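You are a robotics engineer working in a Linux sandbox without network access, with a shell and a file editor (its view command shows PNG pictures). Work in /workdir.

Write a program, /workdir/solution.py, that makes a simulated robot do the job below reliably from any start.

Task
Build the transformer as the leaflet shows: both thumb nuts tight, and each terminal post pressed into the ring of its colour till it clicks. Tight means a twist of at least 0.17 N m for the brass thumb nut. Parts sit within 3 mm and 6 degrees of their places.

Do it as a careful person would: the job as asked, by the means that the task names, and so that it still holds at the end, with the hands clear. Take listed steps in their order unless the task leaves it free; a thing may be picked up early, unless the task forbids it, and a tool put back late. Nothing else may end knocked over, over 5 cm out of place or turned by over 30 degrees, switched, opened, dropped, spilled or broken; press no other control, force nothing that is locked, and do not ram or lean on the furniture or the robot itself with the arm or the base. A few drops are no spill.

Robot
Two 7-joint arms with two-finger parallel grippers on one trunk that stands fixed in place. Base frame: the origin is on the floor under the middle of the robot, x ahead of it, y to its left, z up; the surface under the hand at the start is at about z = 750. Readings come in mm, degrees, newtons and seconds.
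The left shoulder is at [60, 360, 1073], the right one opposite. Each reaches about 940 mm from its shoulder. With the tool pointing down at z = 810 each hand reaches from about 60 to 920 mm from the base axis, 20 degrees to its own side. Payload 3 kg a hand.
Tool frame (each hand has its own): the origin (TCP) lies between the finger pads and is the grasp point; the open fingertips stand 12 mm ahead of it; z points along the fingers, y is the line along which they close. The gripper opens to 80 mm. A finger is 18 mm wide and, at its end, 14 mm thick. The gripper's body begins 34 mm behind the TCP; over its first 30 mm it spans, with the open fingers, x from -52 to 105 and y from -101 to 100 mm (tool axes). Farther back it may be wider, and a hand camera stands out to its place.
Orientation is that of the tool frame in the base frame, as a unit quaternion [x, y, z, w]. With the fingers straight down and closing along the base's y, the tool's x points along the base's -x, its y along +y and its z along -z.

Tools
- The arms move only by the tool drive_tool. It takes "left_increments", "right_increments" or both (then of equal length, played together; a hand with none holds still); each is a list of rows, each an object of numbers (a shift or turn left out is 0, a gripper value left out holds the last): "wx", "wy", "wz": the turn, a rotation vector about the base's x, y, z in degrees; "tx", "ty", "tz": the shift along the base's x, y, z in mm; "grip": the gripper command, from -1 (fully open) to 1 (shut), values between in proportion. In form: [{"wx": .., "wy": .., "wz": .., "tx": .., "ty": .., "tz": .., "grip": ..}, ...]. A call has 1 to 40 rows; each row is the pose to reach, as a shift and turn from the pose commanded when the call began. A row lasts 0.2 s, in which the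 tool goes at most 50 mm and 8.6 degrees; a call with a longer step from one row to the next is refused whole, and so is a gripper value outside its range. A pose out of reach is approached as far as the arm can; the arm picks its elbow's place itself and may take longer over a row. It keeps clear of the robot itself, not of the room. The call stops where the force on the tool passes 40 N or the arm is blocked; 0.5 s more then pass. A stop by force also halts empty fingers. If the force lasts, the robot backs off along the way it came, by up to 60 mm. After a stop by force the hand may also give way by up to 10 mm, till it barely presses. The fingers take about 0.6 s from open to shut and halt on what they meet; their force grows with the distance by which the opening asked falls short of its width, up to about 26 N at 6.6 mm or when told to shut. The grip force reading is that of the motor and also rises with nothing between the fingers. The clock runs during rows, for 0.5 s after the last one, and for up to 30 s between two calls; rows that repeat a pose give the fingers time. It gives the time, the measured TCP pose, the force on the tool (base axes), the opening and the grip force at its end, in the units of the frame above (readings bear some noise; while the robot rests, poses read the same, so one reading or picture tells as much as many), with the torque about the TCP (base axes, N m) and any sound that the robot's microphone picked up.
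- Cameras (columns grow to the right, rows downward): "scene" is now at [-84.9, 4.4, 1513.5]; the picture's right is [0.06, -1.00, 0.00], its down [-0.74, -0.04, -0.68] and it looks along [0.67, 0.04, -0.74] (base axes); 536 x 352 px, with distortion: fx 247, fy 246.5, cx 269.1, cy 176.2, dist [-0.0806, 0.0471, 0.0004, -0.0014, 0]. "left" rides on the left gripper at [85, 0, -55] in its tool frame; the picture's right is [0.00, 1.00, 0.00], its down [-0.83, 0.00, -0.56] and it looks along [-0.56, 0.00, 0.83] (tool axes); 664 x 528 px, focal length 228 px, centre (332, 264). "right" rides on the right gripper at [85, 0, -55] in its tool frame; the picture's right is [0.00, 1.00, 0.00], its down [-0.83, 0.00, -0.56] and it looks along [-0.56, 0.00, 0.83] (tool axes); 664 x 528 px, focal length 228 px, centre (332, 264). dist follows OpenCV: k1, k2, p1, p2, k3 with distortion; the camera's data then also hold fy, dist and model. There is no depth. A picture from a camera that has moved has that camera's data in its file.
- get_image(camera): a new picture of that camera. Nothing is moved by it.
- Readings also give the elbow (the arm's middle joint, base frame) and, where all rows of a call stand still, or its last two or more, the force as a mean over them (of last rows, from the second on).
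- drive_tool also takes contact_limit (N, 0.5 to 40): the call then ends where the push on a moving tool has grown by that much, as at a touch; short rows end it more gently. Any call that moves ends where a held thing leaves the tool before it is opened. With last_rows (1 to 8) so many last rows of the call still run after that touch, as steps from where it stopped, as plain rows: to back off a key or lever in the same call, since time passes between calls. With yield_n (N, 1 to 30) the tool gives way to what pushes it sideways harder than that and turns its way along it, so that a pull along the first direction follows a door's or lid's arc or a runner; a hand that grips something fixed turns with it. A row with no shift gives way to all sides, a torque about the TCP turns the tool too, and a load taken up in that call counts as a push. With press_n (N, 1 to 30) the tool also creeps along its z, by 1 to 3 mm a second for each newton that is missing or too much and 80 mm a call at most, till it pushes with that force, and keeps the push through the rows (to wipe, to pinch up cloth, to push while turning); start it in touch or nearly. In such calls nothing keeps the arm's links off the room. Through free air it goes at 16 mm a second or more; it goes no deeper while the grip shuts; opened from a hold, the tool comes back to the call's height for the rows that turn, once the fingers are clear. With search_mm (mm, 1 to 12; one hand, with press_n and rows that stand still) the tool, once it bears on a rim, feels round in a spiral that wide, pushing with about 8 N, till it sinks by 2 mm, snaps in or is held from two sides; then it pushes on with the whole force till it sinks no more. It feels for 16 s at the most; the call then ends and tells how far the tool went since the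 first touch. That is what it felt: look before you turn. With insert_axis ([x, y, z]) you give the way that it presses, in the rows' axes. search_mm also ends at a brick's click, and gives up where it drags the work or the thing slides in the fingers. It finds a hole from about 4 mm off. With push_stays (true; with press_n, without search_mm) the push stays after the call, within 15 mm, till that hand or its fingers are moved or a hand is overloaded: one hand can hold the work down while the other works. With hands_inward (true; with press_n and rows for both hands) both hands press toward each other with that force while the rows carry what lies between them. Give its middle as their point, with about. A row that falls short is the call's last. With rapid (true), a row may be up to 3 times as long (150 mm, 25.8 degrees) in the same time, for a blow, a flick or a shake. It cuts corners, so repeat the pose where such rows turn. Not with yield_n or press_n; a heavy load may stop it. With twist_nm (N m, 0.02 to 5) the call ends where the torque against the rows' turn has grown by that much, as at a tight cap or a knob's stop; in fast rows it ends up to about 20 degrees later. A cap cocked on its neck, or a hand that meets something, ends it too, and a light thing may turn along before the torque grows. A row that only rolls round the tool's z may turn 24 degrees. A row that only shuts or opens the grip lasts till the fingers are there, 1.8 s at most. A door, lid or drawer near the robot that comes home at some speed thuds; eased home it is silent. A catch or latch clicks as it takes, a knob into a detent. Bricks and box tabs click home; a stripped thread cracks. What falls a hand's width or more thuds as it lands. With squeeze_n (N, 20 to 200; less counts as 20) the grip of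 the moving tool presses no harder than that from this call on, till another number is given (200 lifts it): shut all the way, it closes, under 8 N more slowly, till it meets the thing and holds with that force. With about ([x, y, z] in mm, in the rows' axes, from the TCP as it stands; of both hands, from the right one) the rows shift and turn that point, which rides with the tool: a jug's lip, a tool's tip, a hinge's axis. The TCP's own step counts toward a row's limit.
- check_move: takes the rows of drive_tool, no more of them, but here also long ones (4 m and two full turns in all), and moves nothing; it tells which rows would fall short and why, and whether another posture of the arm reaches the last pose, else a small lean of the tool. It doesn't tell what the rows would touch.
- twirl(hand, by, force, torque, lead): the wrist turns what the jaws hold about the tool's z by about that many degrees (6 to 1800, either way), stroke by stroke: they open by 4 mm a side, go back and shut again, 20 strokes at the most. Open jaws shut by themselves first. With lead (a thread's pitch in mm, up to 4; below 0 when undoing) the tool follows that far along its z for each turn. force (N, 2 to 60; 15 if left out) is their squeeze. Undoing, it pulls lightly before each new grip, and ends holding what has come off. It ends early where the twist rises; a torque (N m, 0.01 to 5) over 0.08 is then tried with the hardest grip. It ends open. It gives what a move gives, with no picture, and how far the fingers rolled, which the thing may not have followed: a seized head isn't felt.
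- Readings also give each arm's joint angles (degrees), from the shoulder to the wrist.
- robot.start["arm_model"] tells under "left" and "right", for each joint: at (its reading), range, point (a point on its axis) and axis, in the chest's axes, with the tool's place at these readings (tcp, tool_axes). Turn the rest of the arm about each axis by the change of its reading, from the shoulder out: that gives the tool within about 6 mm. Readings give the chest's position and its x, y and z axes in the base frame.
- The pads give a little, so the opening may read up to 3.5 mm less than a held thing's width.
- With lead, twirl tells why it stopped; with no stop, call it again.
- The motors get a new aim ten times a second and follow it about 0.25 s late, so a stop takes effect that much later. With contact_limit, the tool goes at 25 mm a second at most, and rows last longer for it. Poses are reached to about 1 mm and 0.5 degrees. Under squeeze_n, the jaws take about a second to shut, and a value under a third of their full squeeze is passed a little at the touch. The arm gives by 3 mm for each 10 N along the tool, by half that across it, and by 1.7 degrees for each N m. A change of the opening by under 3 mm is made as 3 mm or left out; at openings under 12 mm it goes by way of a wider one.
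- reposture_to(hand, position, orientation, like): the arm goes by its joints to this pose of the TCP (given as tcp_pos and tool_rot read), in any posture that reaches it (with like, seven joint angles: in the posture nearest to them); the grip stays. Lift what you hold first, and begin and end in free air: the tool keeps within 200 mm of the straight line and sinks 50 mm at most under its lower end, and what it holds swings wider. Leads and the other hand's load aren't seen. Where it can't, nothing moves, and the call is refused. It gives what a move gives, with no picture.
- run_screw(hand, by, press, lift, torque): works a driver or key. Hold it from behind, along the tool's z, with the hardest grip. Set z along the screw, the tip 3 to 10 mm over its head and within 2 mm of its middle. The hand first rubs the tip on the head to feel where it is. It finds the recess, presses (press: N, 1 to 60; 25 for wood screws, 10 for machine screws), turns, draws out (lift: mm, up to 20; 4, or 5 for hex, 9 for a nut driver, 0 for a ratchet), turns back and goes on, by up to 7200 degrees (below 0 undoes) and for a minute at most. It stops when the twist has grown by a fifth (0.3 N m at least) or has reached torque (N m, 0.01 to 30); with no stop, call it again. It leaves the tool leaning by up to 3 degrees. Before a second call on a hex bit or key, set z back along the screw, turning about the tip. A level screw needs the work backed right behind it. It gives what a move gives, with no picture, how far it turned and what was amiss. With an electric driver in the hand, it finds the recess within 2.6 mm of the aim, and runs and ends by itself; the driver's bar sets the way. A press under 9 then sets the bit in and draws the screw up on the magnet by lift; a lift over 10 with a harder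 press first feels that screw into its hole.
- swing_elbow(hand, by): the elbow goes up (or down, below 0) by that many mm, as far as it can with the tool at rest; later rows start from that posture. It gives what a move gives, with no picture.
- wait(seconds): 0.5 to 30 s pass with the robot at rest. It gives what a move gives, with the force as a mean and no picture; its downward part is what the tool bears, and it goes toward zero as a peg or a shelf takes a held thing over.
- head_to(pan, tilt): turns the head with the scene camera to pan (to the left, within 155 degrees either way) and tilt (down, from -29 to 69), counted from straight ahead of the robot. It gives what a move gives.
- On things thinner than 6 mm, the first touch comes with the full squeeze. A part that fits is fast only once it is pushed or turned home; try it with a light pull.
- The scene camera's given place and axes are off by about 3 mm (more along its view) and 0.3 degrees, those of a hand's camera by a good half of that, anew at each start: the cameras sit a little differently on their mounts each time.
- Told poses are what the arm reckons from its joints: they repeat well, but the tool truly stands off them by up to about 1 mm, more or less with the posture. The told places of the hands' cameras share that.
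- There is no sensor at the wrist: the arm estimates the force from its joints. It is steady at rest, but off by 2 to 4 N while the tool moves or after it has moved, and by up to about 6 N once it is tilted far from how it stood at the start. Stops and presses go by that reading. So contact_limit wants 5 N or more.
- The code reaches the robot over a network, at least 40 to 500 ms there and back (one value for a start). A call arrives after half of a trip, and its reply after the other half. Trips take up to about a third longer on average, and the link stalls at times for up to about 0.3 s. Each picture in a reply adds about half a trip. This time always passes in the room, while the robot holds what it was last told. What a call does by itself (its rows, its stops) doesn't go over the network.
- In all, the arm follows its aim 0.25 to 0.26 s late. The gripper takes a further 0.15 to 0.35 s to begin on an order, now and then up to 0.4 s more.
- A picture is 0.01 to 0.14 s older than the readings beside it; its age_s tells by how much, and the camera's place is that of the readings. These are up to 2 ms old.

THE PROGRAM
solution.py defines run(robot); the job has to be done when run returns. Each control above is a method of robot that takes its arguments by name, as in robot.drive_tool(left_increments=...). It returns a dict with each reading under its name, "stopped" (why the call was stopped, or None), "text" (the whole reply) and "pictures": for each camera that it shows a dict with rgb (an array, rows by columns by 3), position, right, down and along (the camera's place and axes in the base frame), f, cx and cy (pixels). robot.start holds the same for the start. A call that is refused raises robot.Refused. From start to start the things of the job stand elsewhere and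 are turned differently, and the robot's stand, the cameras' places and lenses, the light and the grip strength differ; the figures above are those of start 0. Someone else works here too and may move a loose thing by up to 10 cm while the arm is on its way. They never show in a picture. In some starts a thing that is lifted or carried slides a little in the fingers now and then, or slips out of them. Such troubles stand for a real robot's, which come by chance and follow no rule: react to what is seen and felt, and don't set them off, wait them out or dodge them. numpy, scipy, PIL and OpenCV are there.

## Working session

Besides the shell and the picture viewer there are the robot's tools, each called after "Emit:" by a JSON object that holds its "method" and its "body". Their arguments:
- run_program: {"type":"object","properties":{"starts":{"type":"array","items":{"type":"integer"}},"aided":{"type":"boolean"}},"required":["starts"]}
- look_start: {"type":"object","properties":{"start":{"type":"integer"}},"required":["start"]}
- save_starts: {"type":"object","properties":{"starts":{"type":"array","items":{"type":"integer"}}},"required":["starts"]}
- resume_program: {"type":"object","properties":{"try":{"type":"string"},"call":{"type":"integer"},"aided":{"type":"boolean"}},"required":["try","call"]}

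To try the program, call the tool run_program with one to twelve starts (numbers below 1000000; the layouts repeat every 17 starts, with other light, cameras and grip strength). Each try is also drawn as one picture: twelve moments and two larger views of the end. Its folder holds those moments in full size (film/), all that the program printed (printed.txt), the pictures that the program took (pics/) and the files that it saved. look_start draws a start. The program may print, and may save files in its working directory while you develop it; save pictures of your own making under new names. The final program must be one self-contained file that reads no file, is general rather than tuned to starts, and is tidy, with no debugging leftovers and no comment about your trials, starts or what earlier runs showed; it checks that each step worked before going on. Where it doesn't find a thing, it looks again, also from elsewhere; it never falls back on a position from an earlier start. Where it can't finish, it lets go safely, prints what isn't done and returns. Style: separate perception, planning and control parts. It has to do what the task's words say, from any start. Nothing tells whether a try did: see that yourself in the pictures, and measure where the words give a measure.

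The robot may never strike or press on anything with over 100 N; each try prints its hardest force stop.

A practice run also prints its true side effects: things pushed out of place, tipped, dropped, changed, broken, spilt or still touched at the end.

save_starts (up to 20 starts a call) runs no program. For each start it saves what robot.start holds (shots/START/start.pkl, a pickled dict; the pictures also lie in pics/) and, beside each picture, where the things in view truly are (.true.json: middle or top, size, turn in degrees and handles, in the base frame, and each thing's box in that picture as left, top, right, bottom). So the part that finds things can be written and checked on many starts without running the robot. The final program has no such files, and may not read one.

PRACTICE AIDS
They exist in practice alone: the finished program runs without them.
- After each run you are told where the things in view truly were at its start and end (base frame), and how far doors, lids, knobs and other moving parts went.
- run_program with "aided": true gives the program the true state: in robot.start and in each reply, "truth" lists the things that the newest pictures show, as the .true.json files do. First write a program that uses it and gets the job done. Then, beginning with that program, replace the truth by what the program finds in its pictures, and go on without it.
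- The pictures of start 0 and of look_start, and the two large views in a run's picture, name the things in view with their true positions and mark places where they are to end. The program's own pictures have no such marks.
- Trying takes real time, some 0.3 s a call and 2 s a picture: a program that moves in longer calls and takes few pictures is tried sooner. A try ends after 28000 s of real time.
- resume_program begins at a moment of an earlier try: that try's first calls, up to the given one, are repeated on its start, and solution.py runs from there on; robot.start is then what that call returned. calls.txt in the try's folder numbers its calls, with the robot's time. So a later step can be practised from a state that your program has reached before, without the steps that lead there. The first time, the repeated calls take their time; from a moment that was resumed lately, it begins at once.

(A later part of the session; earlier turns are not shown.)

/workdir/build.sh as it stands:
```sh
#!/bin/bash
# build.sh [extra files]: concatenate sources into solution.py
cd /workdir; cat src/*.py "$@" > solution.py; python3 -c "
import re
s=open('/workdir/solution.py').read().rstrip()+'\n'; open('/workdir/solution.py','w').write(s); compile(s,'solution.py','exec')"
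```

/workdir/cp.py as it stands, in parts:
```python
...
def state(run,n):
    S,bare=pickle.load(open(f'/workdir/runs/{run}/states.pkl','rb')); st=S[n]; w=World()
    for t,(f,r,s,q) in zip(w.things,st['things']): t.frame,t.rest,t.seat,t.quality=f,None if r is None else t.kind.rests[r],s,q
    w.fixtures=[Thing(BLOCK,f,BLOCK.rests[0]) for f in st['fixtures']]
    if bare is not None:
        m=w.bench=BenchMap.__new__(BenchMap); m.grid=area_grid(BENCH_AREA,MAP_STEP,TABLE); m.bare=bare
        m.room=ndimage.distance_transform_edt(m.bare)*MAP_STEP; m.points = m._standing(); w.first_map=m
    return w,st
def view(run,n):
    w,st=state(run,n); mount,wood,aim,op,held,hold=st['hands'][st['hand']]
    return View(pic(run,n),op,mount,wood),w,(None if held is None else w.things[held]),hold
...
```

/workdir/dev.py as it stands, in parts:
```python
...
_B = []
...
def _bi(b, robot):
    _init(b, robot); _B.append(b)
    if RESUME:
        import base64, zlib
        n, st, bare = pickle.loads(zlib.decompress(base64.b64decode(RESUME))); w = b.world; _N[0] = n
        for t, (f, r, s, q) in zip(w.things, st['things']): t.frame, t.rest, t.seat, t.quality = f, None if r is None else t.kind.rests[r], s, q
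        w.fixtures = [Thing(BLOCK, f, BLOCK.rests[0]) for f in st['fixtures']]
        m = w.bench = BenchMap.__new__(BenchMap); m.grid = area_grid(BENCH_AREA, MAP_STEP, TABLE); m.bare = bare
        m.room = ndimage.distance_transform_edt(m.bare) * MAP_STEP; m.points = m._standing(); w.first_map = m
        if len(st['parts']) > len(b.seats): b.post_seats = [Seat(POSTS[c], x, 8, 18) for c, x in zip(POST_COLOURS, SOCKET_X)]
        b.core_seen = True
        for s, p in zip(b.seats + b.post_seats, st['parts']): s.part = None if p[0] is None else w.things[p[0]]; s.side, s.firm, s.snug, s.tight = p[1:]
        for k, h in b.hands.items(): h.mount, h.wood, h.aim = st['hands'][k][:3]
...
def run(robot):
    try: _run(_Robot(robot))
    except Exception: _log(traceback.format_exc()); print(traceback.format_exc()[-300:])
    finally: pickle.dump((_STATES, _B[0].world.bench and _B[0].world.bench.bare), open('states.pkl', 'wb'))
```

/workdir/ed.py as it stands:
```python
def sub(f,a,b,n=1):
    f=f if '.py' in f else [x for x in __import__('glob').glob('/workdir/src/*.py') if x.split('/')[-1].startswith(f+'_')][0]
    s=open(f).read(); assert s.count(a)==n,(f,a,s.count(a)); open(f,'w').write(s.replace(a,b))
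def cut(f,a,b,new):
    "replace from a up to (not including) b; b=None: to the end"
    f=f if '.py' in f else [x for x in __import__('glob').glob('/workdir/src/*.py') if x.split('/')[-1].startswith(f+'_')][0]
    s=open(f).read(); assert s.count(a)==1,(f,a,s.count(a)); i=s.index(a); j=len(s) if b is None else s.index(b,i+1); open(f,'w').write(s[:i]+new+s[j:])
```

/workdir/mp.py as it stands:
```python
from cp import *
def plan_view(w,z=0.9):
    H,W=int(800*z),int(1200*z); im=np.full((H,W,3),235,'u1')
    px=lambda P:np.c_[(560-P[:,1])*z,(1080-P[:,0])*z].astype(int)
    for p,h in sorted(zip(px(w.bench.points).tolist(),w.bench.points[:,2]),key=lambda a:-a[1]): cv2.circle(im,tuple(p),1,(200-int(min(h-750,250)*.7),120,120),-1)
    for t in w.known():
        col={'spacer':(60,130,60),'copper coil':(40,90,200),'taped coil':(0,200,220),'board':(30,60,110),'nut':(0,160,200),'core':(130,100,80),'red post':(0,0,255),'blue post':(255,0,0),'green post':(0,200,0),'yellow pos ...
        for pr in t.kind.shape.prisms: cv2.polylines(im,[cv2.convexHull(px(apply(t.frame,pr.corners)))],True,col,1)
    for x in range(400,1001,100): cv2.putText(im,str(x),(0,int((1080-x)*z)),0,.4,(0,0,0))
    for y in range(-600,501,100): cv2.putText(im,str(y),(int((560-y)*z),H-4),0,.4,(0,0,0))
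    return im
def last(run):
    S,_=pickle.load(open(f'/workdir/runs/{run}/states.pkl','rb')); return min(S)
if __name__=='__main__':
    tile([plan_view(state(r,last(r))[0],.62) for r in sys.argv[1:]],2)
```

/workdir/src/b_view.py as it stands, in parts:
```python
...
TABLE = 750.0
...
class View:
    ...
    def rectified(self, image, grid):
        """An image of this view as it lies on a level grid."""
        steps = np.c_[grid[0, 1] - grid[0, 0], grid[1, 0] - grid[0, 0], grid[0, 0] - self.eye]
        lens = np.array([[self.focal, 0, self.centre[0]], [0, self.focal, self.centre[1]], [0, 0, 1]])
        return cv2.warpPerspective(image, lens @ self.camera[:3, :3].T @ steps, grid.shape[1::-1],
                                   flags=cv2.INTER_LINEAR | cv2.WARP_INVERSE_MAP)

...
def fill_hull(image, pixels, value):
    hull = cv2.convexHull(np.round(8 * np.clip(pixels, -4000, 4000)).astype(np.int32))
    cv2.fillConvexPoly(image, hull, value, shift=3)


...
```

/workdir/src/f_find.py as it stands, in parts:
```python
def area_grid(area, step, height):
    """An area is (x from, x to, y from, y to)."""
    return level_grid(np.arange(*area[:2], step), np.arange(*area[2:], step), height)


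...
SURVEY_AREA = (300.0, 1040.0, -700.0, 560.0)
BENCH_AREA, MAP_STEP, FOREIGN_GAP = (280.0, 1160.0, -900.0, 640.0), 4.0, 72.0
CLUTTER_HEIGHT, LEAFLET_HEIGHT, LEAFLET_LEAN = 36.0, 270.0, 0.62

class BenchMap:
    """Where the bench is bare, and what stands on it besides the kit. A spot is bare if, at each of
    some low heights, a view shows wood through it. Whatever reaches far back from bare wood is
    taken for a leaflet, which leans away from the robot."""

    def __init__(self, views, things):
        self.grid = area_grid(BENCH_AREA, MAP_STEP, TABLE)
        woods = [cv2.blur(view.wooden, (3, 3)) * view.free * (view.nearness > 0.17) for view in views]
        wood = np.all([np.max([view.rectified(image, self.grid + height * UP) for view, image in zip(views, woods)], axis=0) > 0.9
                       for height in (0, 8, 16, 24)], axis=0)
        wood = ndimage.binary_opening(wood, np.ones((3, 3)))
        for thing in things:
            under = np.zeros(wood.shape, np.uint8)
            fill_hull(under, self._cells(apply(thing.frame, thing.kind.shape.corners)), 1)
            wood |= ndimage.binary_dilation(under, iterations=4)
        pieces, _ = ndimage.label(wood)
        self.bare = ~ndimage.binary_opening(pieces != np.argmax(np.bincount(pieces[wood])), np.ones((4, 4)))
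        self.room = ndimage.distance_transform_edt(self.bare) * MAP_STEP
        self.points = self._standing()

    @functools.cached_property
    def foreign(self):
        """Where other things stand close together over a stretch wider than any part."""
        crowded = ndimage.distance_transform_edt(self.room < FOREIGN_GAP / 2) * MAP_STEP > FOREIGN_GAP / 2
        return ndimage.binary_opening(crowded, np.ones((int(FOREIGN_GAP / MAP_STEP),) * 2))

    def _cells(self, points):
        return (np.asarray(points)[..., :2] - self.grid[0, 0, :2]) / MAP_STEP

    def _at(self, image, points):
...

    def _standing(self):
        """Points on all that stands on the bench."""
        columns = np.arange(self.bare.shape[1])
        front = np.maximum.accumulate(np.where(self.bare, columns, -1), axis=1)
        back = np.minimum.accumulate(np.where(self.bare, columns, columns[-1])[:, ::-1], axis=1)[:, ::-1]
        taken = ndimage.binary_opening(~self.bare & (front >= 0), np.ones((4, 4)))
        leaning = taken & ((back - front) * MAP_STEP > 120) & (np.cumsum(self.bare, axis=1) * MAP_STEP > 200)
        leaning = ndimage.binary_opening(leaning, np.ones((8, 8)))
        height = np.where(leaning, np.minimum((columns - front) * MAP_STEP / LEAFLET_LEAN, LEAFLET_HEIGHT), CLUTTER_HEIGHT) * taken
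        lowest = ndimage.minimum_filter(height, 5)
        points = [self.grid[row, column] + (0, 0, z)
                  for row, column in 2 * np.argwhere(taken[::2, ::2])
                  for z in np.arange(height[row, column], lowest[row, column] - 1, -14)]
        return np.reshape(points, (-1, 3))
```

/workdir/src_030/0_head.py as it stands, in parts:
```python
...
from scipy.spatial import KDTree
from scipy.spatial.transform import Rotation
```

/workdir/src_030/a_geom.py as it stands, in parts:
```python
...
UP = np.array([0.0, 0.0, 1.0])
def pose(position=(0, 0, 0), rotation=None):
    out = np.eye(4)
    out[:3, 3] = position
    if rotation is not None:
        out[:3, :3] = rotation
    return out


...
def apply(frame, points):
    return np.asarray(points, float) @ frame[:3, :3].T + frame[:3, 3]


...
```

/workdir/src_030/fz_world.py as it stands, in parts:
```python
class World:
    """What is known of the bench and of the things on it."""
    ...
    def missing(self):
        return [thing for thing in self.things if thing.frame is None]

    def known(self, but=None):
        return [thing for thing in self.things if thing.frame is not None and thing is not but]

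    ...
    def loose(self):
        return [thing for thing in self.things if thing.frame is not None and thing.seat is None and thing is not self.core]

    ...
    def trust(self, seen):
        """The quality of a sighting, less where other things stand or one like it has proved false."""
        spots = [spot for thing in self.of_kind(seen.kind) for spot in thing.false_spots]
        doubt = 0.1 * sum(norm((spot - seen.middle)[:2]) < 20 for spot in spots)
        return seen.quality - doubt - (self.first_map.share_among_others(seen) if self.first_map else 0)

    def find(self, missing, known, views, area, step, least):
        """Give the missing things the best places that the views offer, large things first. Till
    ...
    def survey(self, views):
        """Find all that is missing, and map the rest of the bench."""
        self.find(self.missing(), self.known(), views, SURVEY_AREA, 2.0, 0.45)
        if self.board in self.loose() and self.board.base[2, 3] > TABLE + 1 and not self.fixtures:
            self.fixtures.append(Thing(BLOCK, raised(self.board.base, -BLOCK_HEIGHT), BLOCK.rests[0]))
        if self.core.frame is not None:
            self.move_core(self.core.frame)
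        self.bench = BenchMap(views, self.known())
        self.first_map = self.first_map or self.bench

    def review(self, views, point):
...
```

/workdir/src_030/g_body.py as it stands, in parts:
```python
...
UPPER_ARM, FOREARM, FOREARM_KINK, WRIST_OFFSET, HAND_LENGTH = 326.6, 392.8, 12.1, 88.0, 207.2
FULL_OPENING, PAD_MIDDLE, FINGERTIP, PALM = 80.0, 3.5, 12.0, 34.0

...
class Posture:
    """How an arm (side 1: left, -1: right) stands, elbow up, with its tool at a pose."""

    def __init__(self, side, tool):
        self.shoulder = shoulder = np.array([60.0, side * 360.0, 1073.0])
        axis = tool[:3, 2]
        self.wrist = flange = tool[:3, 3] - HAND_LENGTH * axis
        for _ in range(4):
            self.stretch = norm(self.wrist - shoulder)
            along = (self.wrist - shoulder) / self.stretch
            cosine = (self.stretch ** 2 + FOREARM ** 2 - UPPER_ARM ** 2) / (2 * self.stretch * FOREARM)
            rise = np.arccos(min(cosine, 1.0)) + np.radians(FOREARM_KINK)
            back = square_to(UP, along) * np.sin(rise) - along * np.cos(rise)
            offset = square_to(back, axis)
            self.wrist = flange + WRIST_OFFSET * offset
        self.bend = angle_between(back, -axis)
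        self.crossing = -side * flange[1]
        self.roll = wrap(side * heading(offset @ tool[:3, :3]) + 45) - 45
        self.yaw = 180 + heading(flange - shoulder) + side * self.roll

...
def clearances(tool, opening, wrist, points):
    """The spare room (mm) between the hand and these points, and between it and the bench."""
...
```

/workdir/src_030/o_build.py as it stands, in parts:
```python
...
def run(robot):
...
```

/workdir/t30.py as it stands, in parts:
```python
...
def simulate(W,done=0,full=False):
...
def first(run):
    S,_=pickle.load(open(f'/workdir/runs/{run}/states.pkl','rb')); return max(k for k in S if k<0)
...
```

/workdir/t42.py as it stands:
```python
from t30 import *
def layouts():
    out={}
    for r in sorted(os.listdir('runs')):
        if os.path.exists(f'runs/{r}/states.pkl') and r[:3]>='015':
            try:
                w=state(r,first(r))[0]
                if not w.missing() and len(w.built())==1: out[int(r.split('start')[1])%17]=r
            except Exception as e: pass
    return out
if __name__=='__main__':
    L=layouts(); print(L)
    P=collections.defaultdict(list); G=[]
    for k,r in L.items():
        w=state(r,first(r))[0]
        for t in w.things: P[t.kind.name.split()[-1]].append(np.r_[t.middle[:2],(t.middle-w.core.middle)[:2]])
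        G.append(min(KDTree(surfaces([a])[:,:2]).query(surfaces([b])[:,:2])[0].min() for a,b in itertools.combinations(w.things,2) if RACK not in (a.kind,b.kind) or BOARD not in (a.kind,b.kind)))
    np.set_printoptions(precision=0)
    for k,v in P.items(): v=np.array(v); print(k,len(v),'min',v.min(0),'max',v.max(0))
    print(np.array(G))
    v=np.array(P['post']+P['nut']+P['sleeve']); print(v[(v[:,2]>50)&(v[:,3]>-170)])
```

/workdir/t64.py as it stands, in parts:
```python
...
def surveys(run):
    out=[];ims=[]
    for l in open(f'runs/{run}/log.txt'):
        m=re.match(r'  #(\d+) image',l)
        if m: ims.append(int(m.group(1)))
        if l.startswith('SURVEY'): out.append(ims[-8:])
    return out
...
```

```bash
cd /workdir; grep -n "wrist" src/*.py; cat t30.py
```

```text
src/g_body.py:20:        self.wrist = flange = tool[:3, 3] - HAND_LENGTH * axis
src/g_body.py:22:            self.stretch = norm(self.wrist - shoulder)
src/g_body.py:23:            along = (self.wrist - shoulder) / self.stretch
src/g_body.py:28:            self.wrist = flange + WRIST_OFFSET * offset
src/g_body.py:36:        along = (self.wrist - self.shoulder) / norm(self.wrist - self.shoulder)
src/g_body.py:55:    """Six boxes for the body, camera and wrist, then three for each finger."""
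src/g_body.py:67:def clearances(tool, opening, wrist, points):
src/g_body.py:71:    bench = min(lowest[:6].min() - 2, lowest[6:].min() + 2, wrist[2] - TABLE - 85)
src/g_body.py:76:    return min(hand, np.sqrt(np.min(np.sum((points - wrist) ** 2, axis=1), initial=1e6)) - 85), bench
src/g_body.py:107:    room, bench = clearances(tool, opening, posture.wrist, points)
src/g_body.py:112:    """Poses from start to end, turning the way round that the wrist allows."""
src/g_body.py:148:            room, bench = clearances(lifted, opening, Posture(side, lifted).wrist, close)
src/h_plan.py:201:        return min(min(clearances(tool, self.grip.opening, Posture(self.side, tool).wrist, points)[0],
from mp import *
import time,os
def put(W,t,seat): W.build_in(t,seat,0); t.rest=t.kind.rests[0]
def simulate(W,done=0,full=False):
    out=[]
    seats=leaflet_seats()+[Seat(POSTS[c],x,8,18) for c,x in zip(POST_COLOURS,SOCKET_X)]
    for seat in seats:
        c=[t for t in W.of_kind(seat.kind) if t.seat is None and t.frame is not None]
        if not c: continue
        txt=seat.kind.name[:3]+':'; t0=time.time()
        for k in range(8):
            p=next_move(W,c,seat)
            if not p: txt+='NONE'; put(W,c[0],seat); break
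            txt+='' if p.thing in c else '!'+p.thing.kind.name[:3]; g=p.grip; sd='LR'[p.side<0]
            d=f'T{g.along}' if isinstance(g,Touch) else (f'y{g.yaw}' if seat.on_board and g.yaw%180 else '')+(f'l{g.lean:.0f}' if g.lean else '')+(f's{g.skew:.0f}' if g.skew else '')+(f'a{g.along:.0f}' if g.along else '')+(f'r{g.roll:.0f}' if g.roll else '')+(f'g{g.gap:.0f}' if g.gap<7 else '')
            if p.spot is not None: txt+=f'{sd}{d}>'; p.thing.frame=p.spot@p.thing.rest.pose
            elif p.trail: txt+=f'{sd}{d}~{len(p.trail)*15-15}>'; txt+=f'{(p.trail[-1][1]-p.trail[0][1])[:2,3].round()}'*(p.thing.seat is not None); W.slide(p.thing,p.trail[-1][1])
            else:
                txt+=f'{sd}{d}'+(f'({p.cost:.0f})' if p.cost>25 else ''); put(W,p.thing,seat); break
        else: txt+='LOOP'; put(W,c[0],seat)
        out.append(txt+(f'[{time.time()-t0:.0f}s]' if time.time()-t0>5 else ''))
        if seat.kind is BOARD and not full: break
    return ' '.join(o for o in out if not re.fullmatch(r'...:[LR](l-15|l-50)?(>[LR](l-50)?)?',o))
def first(run):
    S,_=pickle.load(open(f'/workdir/runs/{run}/states.pkl','rb')); return max(k for k in S if k<0)
if __name__=='__main__':
    for r in sys.argv[1:]: print(r,simulate(state(r,first(r))[0],full=True),flush=True)
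```

```bash
cd /workdir; python - <<'E'
from ed import *
sub('g','''FULL_OPENING, PAD_MIDDLE''','''WRIST_BULGE, WRIST_RADIUS = 75.0, 82.0
FULL_OPENING, PAD_MIDDLE''')
sub('g','''    """How an arm (side 1: left, -1: right) stands, elbow up, with its tool at a pose."""''',
'''    """How an arm (side 1: left, -1: right) stands, elbow up, with its tool at a pose. Two balls
    stand for its wrist, as the forearm bulges to one side there."""''')
sub('g','''        self.bend = angle''','''        self.balls = np.array([self.wrist, self.wrist + WRIST_BULGE * np.cross(axis, offset)])
        self.bend = angle''')
sub('g','def clearances(tool, opening, wrist, points):','def clearances(tool, opening, balls, points):')
sub('g','wrist[2] - TABLE - 85)','balls[:, 2].min() - TABLE - WRIST_RADIUS)')
sub('g','''    return min(hand, np.sqrt(np.min(np.sum((points - wrist) ** 2, axis=1), initial=1e6)) - 85), bench''',
'''    return min(hand, np.min(cdist(points, balls), initial=1e3) - WRIST_RADIUS), bench''')
sub('g','posture.wrist, points','posture.balls, points')
sub('g','Posture(side, lifted).wrist','Posture(side, lifted).balls')
sub('h','Posture(self.side, tool).wrist','Posture(self.side, tool).balls')
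sub('0','from scipy.spatial.transform','from scipy.spatial.distance import cdist\nfrom scipy.spatial.transform')
cut('f','class BenchMap:','    @functools.cached_property\n    def foreign','''class BenchMap:
    """Where the bench is bare, and what stands on it besides the kit. A spot is bare if, at each of
    some low heights, a view shows wood through it. Whatever reaches far back from bare wood is
    taken for a leaflet, which leans away from the robot."""

    def __init__(self, views, things):
        self.grid = area_grid(BENCH_AREA, MAP_STEP, TABLE)
        woods = [cv2.blur(view.wooden, (3, 3)) * view.free * (view.nearness > 0.17) for view in views]
        layers = [np.max([view.rectified(wood, self.grid + height * UP) for view, wood in zip(views, woods)], axis=0) > 0.9
                  for height in (0, 8, 16, 24)]
        ground = self._bare(layers[0], things)
        leaflets = self._leaflets(ground)
        self.bare = ground & (self._bare(np.all(layers, axis=0), things) | ndimage.binary_dilation(leaflets > 0, iterations=12))
        self.room = ndimage.distance_transform_edt(self.bare) * MAP_STEP
        behind_wood = np.maximum.accumulate(self.bare, axis=1)
        self.points = self._points(np.where(leaflets > 0, leaflets, CLUTTER_HEIGHT * (behind_wood & ~self.bare)))

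''')
cut('f','    def _standing(self):',None,'''    def _bare(self, wood, things):
        """The largest stretch of wood, with that under the things, less specks."""
        wood = ndimage.binary_opening(wood, np.ones((3, 3)))
        for thing in things:
            under = np.zeros(wood.shape, np.uint8)
            fill_hull(under, self._cells(apply(thing.frame, thing.kind.shape.corners)), 1)
            wood |= ndimage.binary_dilation(under, iterations=4)
        pieces, _ = ndimage.label(wood)
        return ~ndimage.binary_opening(pieces != np.argmax(np.bincount(pieces[wood])), np.ones((4, 4)))

    @staticmethod
    def _leaflets(bare):
        """The height of the leaflets over each spot."""
        columns = np.arange(bare.shape[1])
        front = np.maximum.accumulate(np.where(bare, columns, -1), axis=1)
        back = np.minimum.accumulate(np.where(bare, columns, columns[-1])[:, ::-1], axis=1)[:, ::-1]
        leaning = ((back - front) * MAP_STEP > 120) & (np.cumsum(bare, axis=1) * MAP_STEP > 300)
        return np.minimum((columns - front) * MAP_STEP / LEAFLET_LEAN, LEAFLET_HEIGHT) * ndimage.binary_opening(leaning, np.ones((8, 8)))

    def _points(self, height):
        """Points on the top and the sides of all that stands so high."""
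        lowest = ndimage.minimum_filter(height, 5)
        points = [self.grid[row, column] + (0, 0, z)
                  for row, column in 2 * np.argwhere(height[::2, ::2])
                  for z in np.arange(height[row, column], lowest[row, column] - 1, -14)]
        return np.reshape(points, (-1, 3))


''')
sub('fz','''        """Find all that is missing, and map the rest of the bench."""
        self.find(self.missing(), self.known(), views, SURVEY_AREA, 2.0, 0.45)
''','''        """Find all that is missing, and map the rest of the bench."""
        self.find(self.missing(), self.known(), views, SURVEY_AREA, 2.0, 0.45)
        if not self.first_map:
            self.first_map = BenchMap(views, [thing for thing in self.known() if thing.quality > 0.6])
            for thing in self.loose():
                if self.trust(thing) < 0.4:
                    thing.frame = None
''')
sub('fz','''        self.first_map = self.first_map or self.bench
''','')
sub('/workdir/dev.py','''m.bare = bare
        m.room = ndimage.distance_transform_edt(m.bare) * MAP_STEP; m.points = m._standing(); w.first_map = m''','''m.bare, m.points = bare
        m.room = ndimage.distance_transform_edt(m.bare) * MAP_STEP; w.first_map = m''')
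sub('/workdir/dev.py','_B[0].world.bench and _B[0].world.bench.bare','_B[0].world.bench and (_B[0].world.bench.bare, _B[0].world.bench.points)')
sub('/workdir/cp.py','''m.bare=bare
        m.room=ndimage.distance_transform_edt(m.bare)*MAP_STEP; m.points = m._standing(); w.first_map=m''','''m.bare=bare[0] if isinstance(bare,tuple) else bare
        m.room=ndimage.distance_transform_edt(m.bare)*MAP_STEP; w.first_map=m; L=m._leaflets(m.bare)
        m.points=bare[1] if isinstance(bare,tuple) else m._points(np.where(L>0,L,CLUTTER_HEIGHT*(np.maximum.accumulate(m.bare,axis=1)&~m.bare)))''')
E
OMP_NUM_THREADS=1 python t64.py first | tr '\n' ';'; cp v.png v2.png; OMP_NUM_THREADS=1 python t64.py later | tr '\n' ';'; python - <<'E'
import cv2,numpy as np
a,b=cv2.imread('/workdir/v2.png'),cv2.imread('/workdir/v.png')
cv2.imwrite('/workdir/v.png',cv2.resize(np.vstack([a,b]),None,fx=.75,fy=.75,interpolation=cv2.INTER_AREA))
E
```

```text
025_start3 [] 24;031_start1717 [] 22;031_start1718 [] 38;025_start4 [] 24;031_start1722 [] 40;031_start1719 [] 16;018_start6 [] 32;031_start1726 [] 20;018_start7 [] 36;027_start10 [] 32;026_start8 [] 14;018_start12 [] 24;030_start1711 [] 16;027_start13 [] 16;030_start1715 [] 20;026_start14 [] 16;031_start1733 [] 20;027_start11 [] 64;028_start0 [('yellow post', np.float64(1.0))] 0;028_start0 [('yellow post', np.float64(1.0))] 0;029_start16 [] 14;029_start16 [] 28;030_start1700 [] 29;030_start1700 [] 24;030_start1716 [] 25;030_start1716 [] 24;031_start1717 [] 44;
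```

View /workdir/v.png

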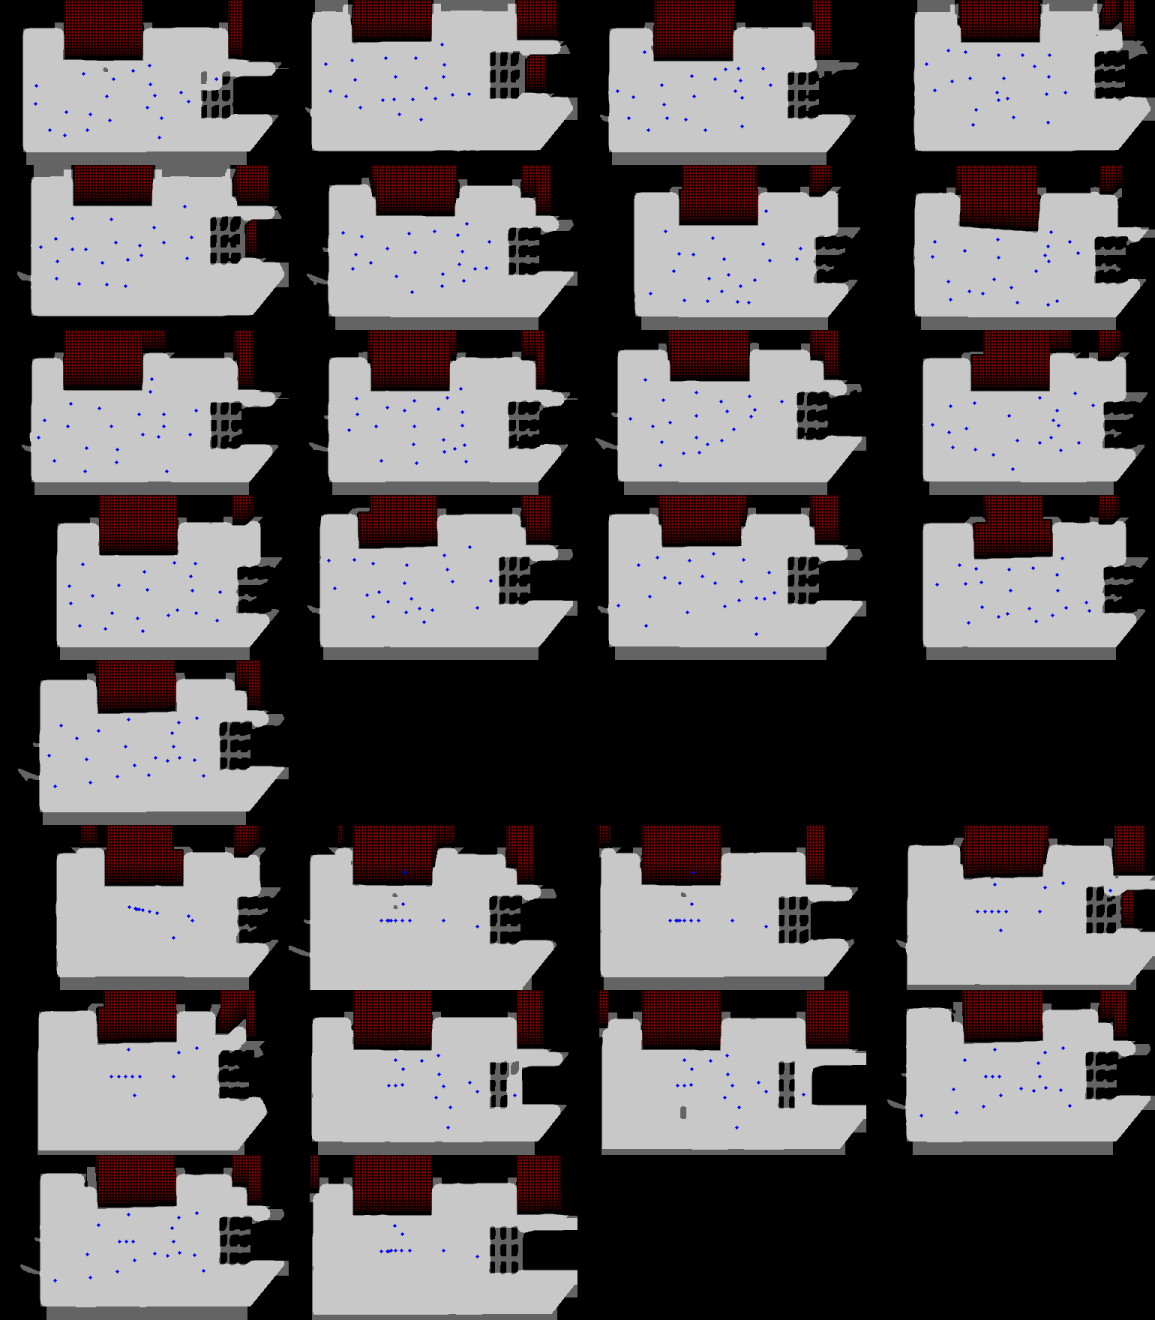

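```bash
cd /workdir; cat > t66.py <<'E'
from t64 import *
def two(run):
    ns=surveys(run)[0]; views=[view(run,n)[0] for n in ns]; ref=state(run,first(run))[0]
    w=World(); w.survey(views)
    bad=[(t.kind.name,round(t.quality,2)) for t in w.known() if min(norm(t.middle-o.middle) for o in ref.known() if o.kind is t.kind)>4]
    print(int(run.split('start')[1])%17,run,'missing',[t.kind.name for t in w.missing()],'differs',bad,simulate(w,full=True),flush=True)
if __name__=='__main__':
    L=layouts()
    with mp.Pool(2) as p: p.map(two,sys.argv[1:] or [L[k] for k in sorted(L)],1)
E
time OMP_NUM_THREADS=1 python t66.py
```

```text
1 031_start1718 missing [] differs [] spa:L(28) yok:Ll-22a78~150>L[5s] sle:Rl-30a-4r-6>R[7s] red:Rl-50(33) gre:Ry90l-42>Rl-50
0 031_start1717 missing ['yellow post'] differs [] boa:Rg2(34) gre:Rl-50s28r-12>Rl-50[12s]
2 031_start1719 missing [] differs [] cop:Ll-42>R tap:L(30) yok:Ls-10a78~105>L[8s] bla:Rs-15>Ll-50 yel:Rs-28>Rl-50
4 025_start4 missing [] differs [] tap:Ll15a4>R yok:Ll-50a78~165>L sle:Rl-50>R[8s] boa:Ra10 bla:Rl-50(29) red:R>Ll-50(25) yel:Rl28s-28>Rl-50 gre:Ll-30>Rl-50
3 025_start3 missing [] differs [] spa:Ll-30a-4>R tap:Ll-42>R yok:!nutRl-30r-6>!boaRl-22s10a20>RT-79~120>Rl-30a-20>R[27s] bla:Ll-50(32) red:Rl-15>Rl-50(26) blu:Ly270l15>Rl-50[8s]
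5 031_start1722 missing [] differs [] tap:Ll-42s-15a4r6>R[6s]
6 018_start6 missing [] differs [] yok:Ll-42s-10a20r12>R sle:Rl-50>R[11s] nut:R(28) bla:Ll-30s-28>Ll-50 yel:Rl-50(37)
8 026_start8 missing [] differs [] yok:Ll-15s-10a20>L boa:Rg4 bla:Rl-22s15>Ll-50 yel:Ry90l-50s28>Rl-50 blu:Rl-50(49)
7 018_start7 missing [] differs [] yok:LT79~150>L[13s] sle:R(37) sle:R(52)[9s] boa:Ra10 gre:Rl-50(29) blu:Ry90>Rl-50
10 027_start10 missing [] differs [] cop:Ll-30>R yok:LT79~150>L[6s] bla:Rl-22>Ll-50 red:Rl-42s28>Ll-50 yel:Ry90>Rl-50
9 031_start1726 missing [] differs [] yok:LT79~195>L[8s] sle:R(27) nut:R(29) bla:Ll-50s-28r6>Ll-50[10s] yel:Rl-22>Rl-50
11 030_start1711 missing [] differs [] boa:Ra10 gre:Ry90>Rl-50
12 018_start12 missing [] differs [] yok:Rl-30s-10a20r6>R[5s]
14 026_start14 missing [] differs [] yok:Ll-22s10r6>L boa:Ra10 nut:R(46)[11s] yel:Rl-50(27) gre:Rl-50(26) blu:Rl-50(45)
13 027_start13 missing [] differs [] cop:L(26) yok:Ll-42s-10a78r6~150>L[13s] sle:R(39) sle:Ll-30>R[11s] boa:Rg4 red:Rr6>Ll-50 yel:Rl-42>Rl-50 gre:Rl-50(25) blu:Rl-42s28>Rl-50
15 030_start1715 missing [] differs [] yok:LT79~240>L[11s] bla:Rl-50(27)
16 031_start1733 missing [] differs [] yel:Rl15>Rl-50 gre:Ll-15s-28>Rl-50 blu:!boaL~165>[  0. 165.]Ry90l-30>Rl-50[12s]
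real	3m49.487s
user	7m21.769s
sys	0m3.122s
```

```bash
cd /workdir; ./lg 031_start1722 200 | grep -B6 -A8 "jaws read 0"; ./lg 031_start1718 200 | grep -B8 -A8 "swing 1.5"; ./lg 031_start1726 200 | grep -B5 -A5 "core False"
```

```text
 height 125.7 (seat 125.0 entry 141.0)
 height 125.7 (seat 125.0 entry 141.0)
ADVANCE after #292 the left nut at 133 mm
TAKE right nut [ 751.1 -430.5  750. ] -1.4 yaw105 l0.0 s0.0 r0.0 a0 g7 
 follow nut 43 True q0.84 [ 751.5 -428.4  750. ] -1.6 rest0
 settled err [ 0.3 -0.5 -0.1] off [0. 0. 0.]
TROUBLE the jaws read 0 mm on the nut
CLEAR [ 751.8 -428.7  764.9]
 block
 follow rack 120 True q0.88 [ 696.8 -285.6  750. ] 90.0 rest0
 review missing [] 
ADVANCE after #305 the left nut at 133 mm
TAKE right nut [ 690.2 -450.7  750. ] -0.1 yaw285 l0.0 s0.0 r0.0 a0 g7 
 follow nut 43 True q0.88 [ 692.6 -451.3  750. ] -0.4 rest0
 settled err [-0.1 -0.2 -0.3] off [0. 0. 0.]
TAKE left yoke [807.2 264.8 750. ] 106.7 yaw0 l0.0 s0.0 r0.0 a0 g7 
 follow yoke 117 True q0.73 [807.4 264.7 750. ] 106.9 rest0
 settled err [-0.1  0.2  0.1] off [0. 0. 0.]
OVER x0 yaw180
 hold q0.80 [-0.3 -0.1 16.2] d[-0.  -0.1  2.1] [-0.  0.  0.]
 core True q0.76 [748.4  70.6 750. ] -90.2
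 settled err [ 0.1  0.3 -0.6] off [0. 0. 0.]
 height 136.2 (seat 95.0 entry 141.0)
 swing 1.5 q0.75
 height 136.2 (seat 95.0 entry 141.0)
 height 94.3 (seat 95.0 entry 141.0)
 height 94.3 (seat 95.0 entry 141.0)
ADVANCE after #227 the left sleeve at 111 mm
TAKE left sleeve [ 632.7 -143.1  750. ] 0.4 yaw15 l0.0 s0.0 r0.0 a0 g7 
 follow sleeve 42 True q0.79 [ 632.9 -142.5  750. ] 0.7 rest0
 settled err [ 0.4 -0.2  0.4] off [0. 0. 0.]
OVER x-76.0 yaw225
SURVEY  missing []
 core True q0.71 [646.6 -30.  750. ] -89.5
 core True q0.71 [646.6 -30.  750. ] -89.4
 core True q0.71 [646.5 -30.  750. ] -89.3
 core True q0.70 [646.5 -30.  750. ] -89.3
 core False q0.22 [789.5 -40.1 750. ] -75.5
ADVANCE after #27 the left spacer at 28 mm
TAKE left spacer [710.6 275.1 750. ] -1.0 yaw180 l0.0 s0.0 r0.0 a0 g7 
 follow spacer 62 True q0.90 [709.4 275.7 750. ] -0.7 rest0
 settled err [ 0.3  0.3 -0.1] off [0. 0. 0.]
OVER x-35.0 yaw0
```

```bash
cd /workdir; ./build.sh dev.py; python lint.py | grep -v foreign
```

```text
undefined set()
unused names set()
unused attrs set()
long lines 0 lines 2360
```

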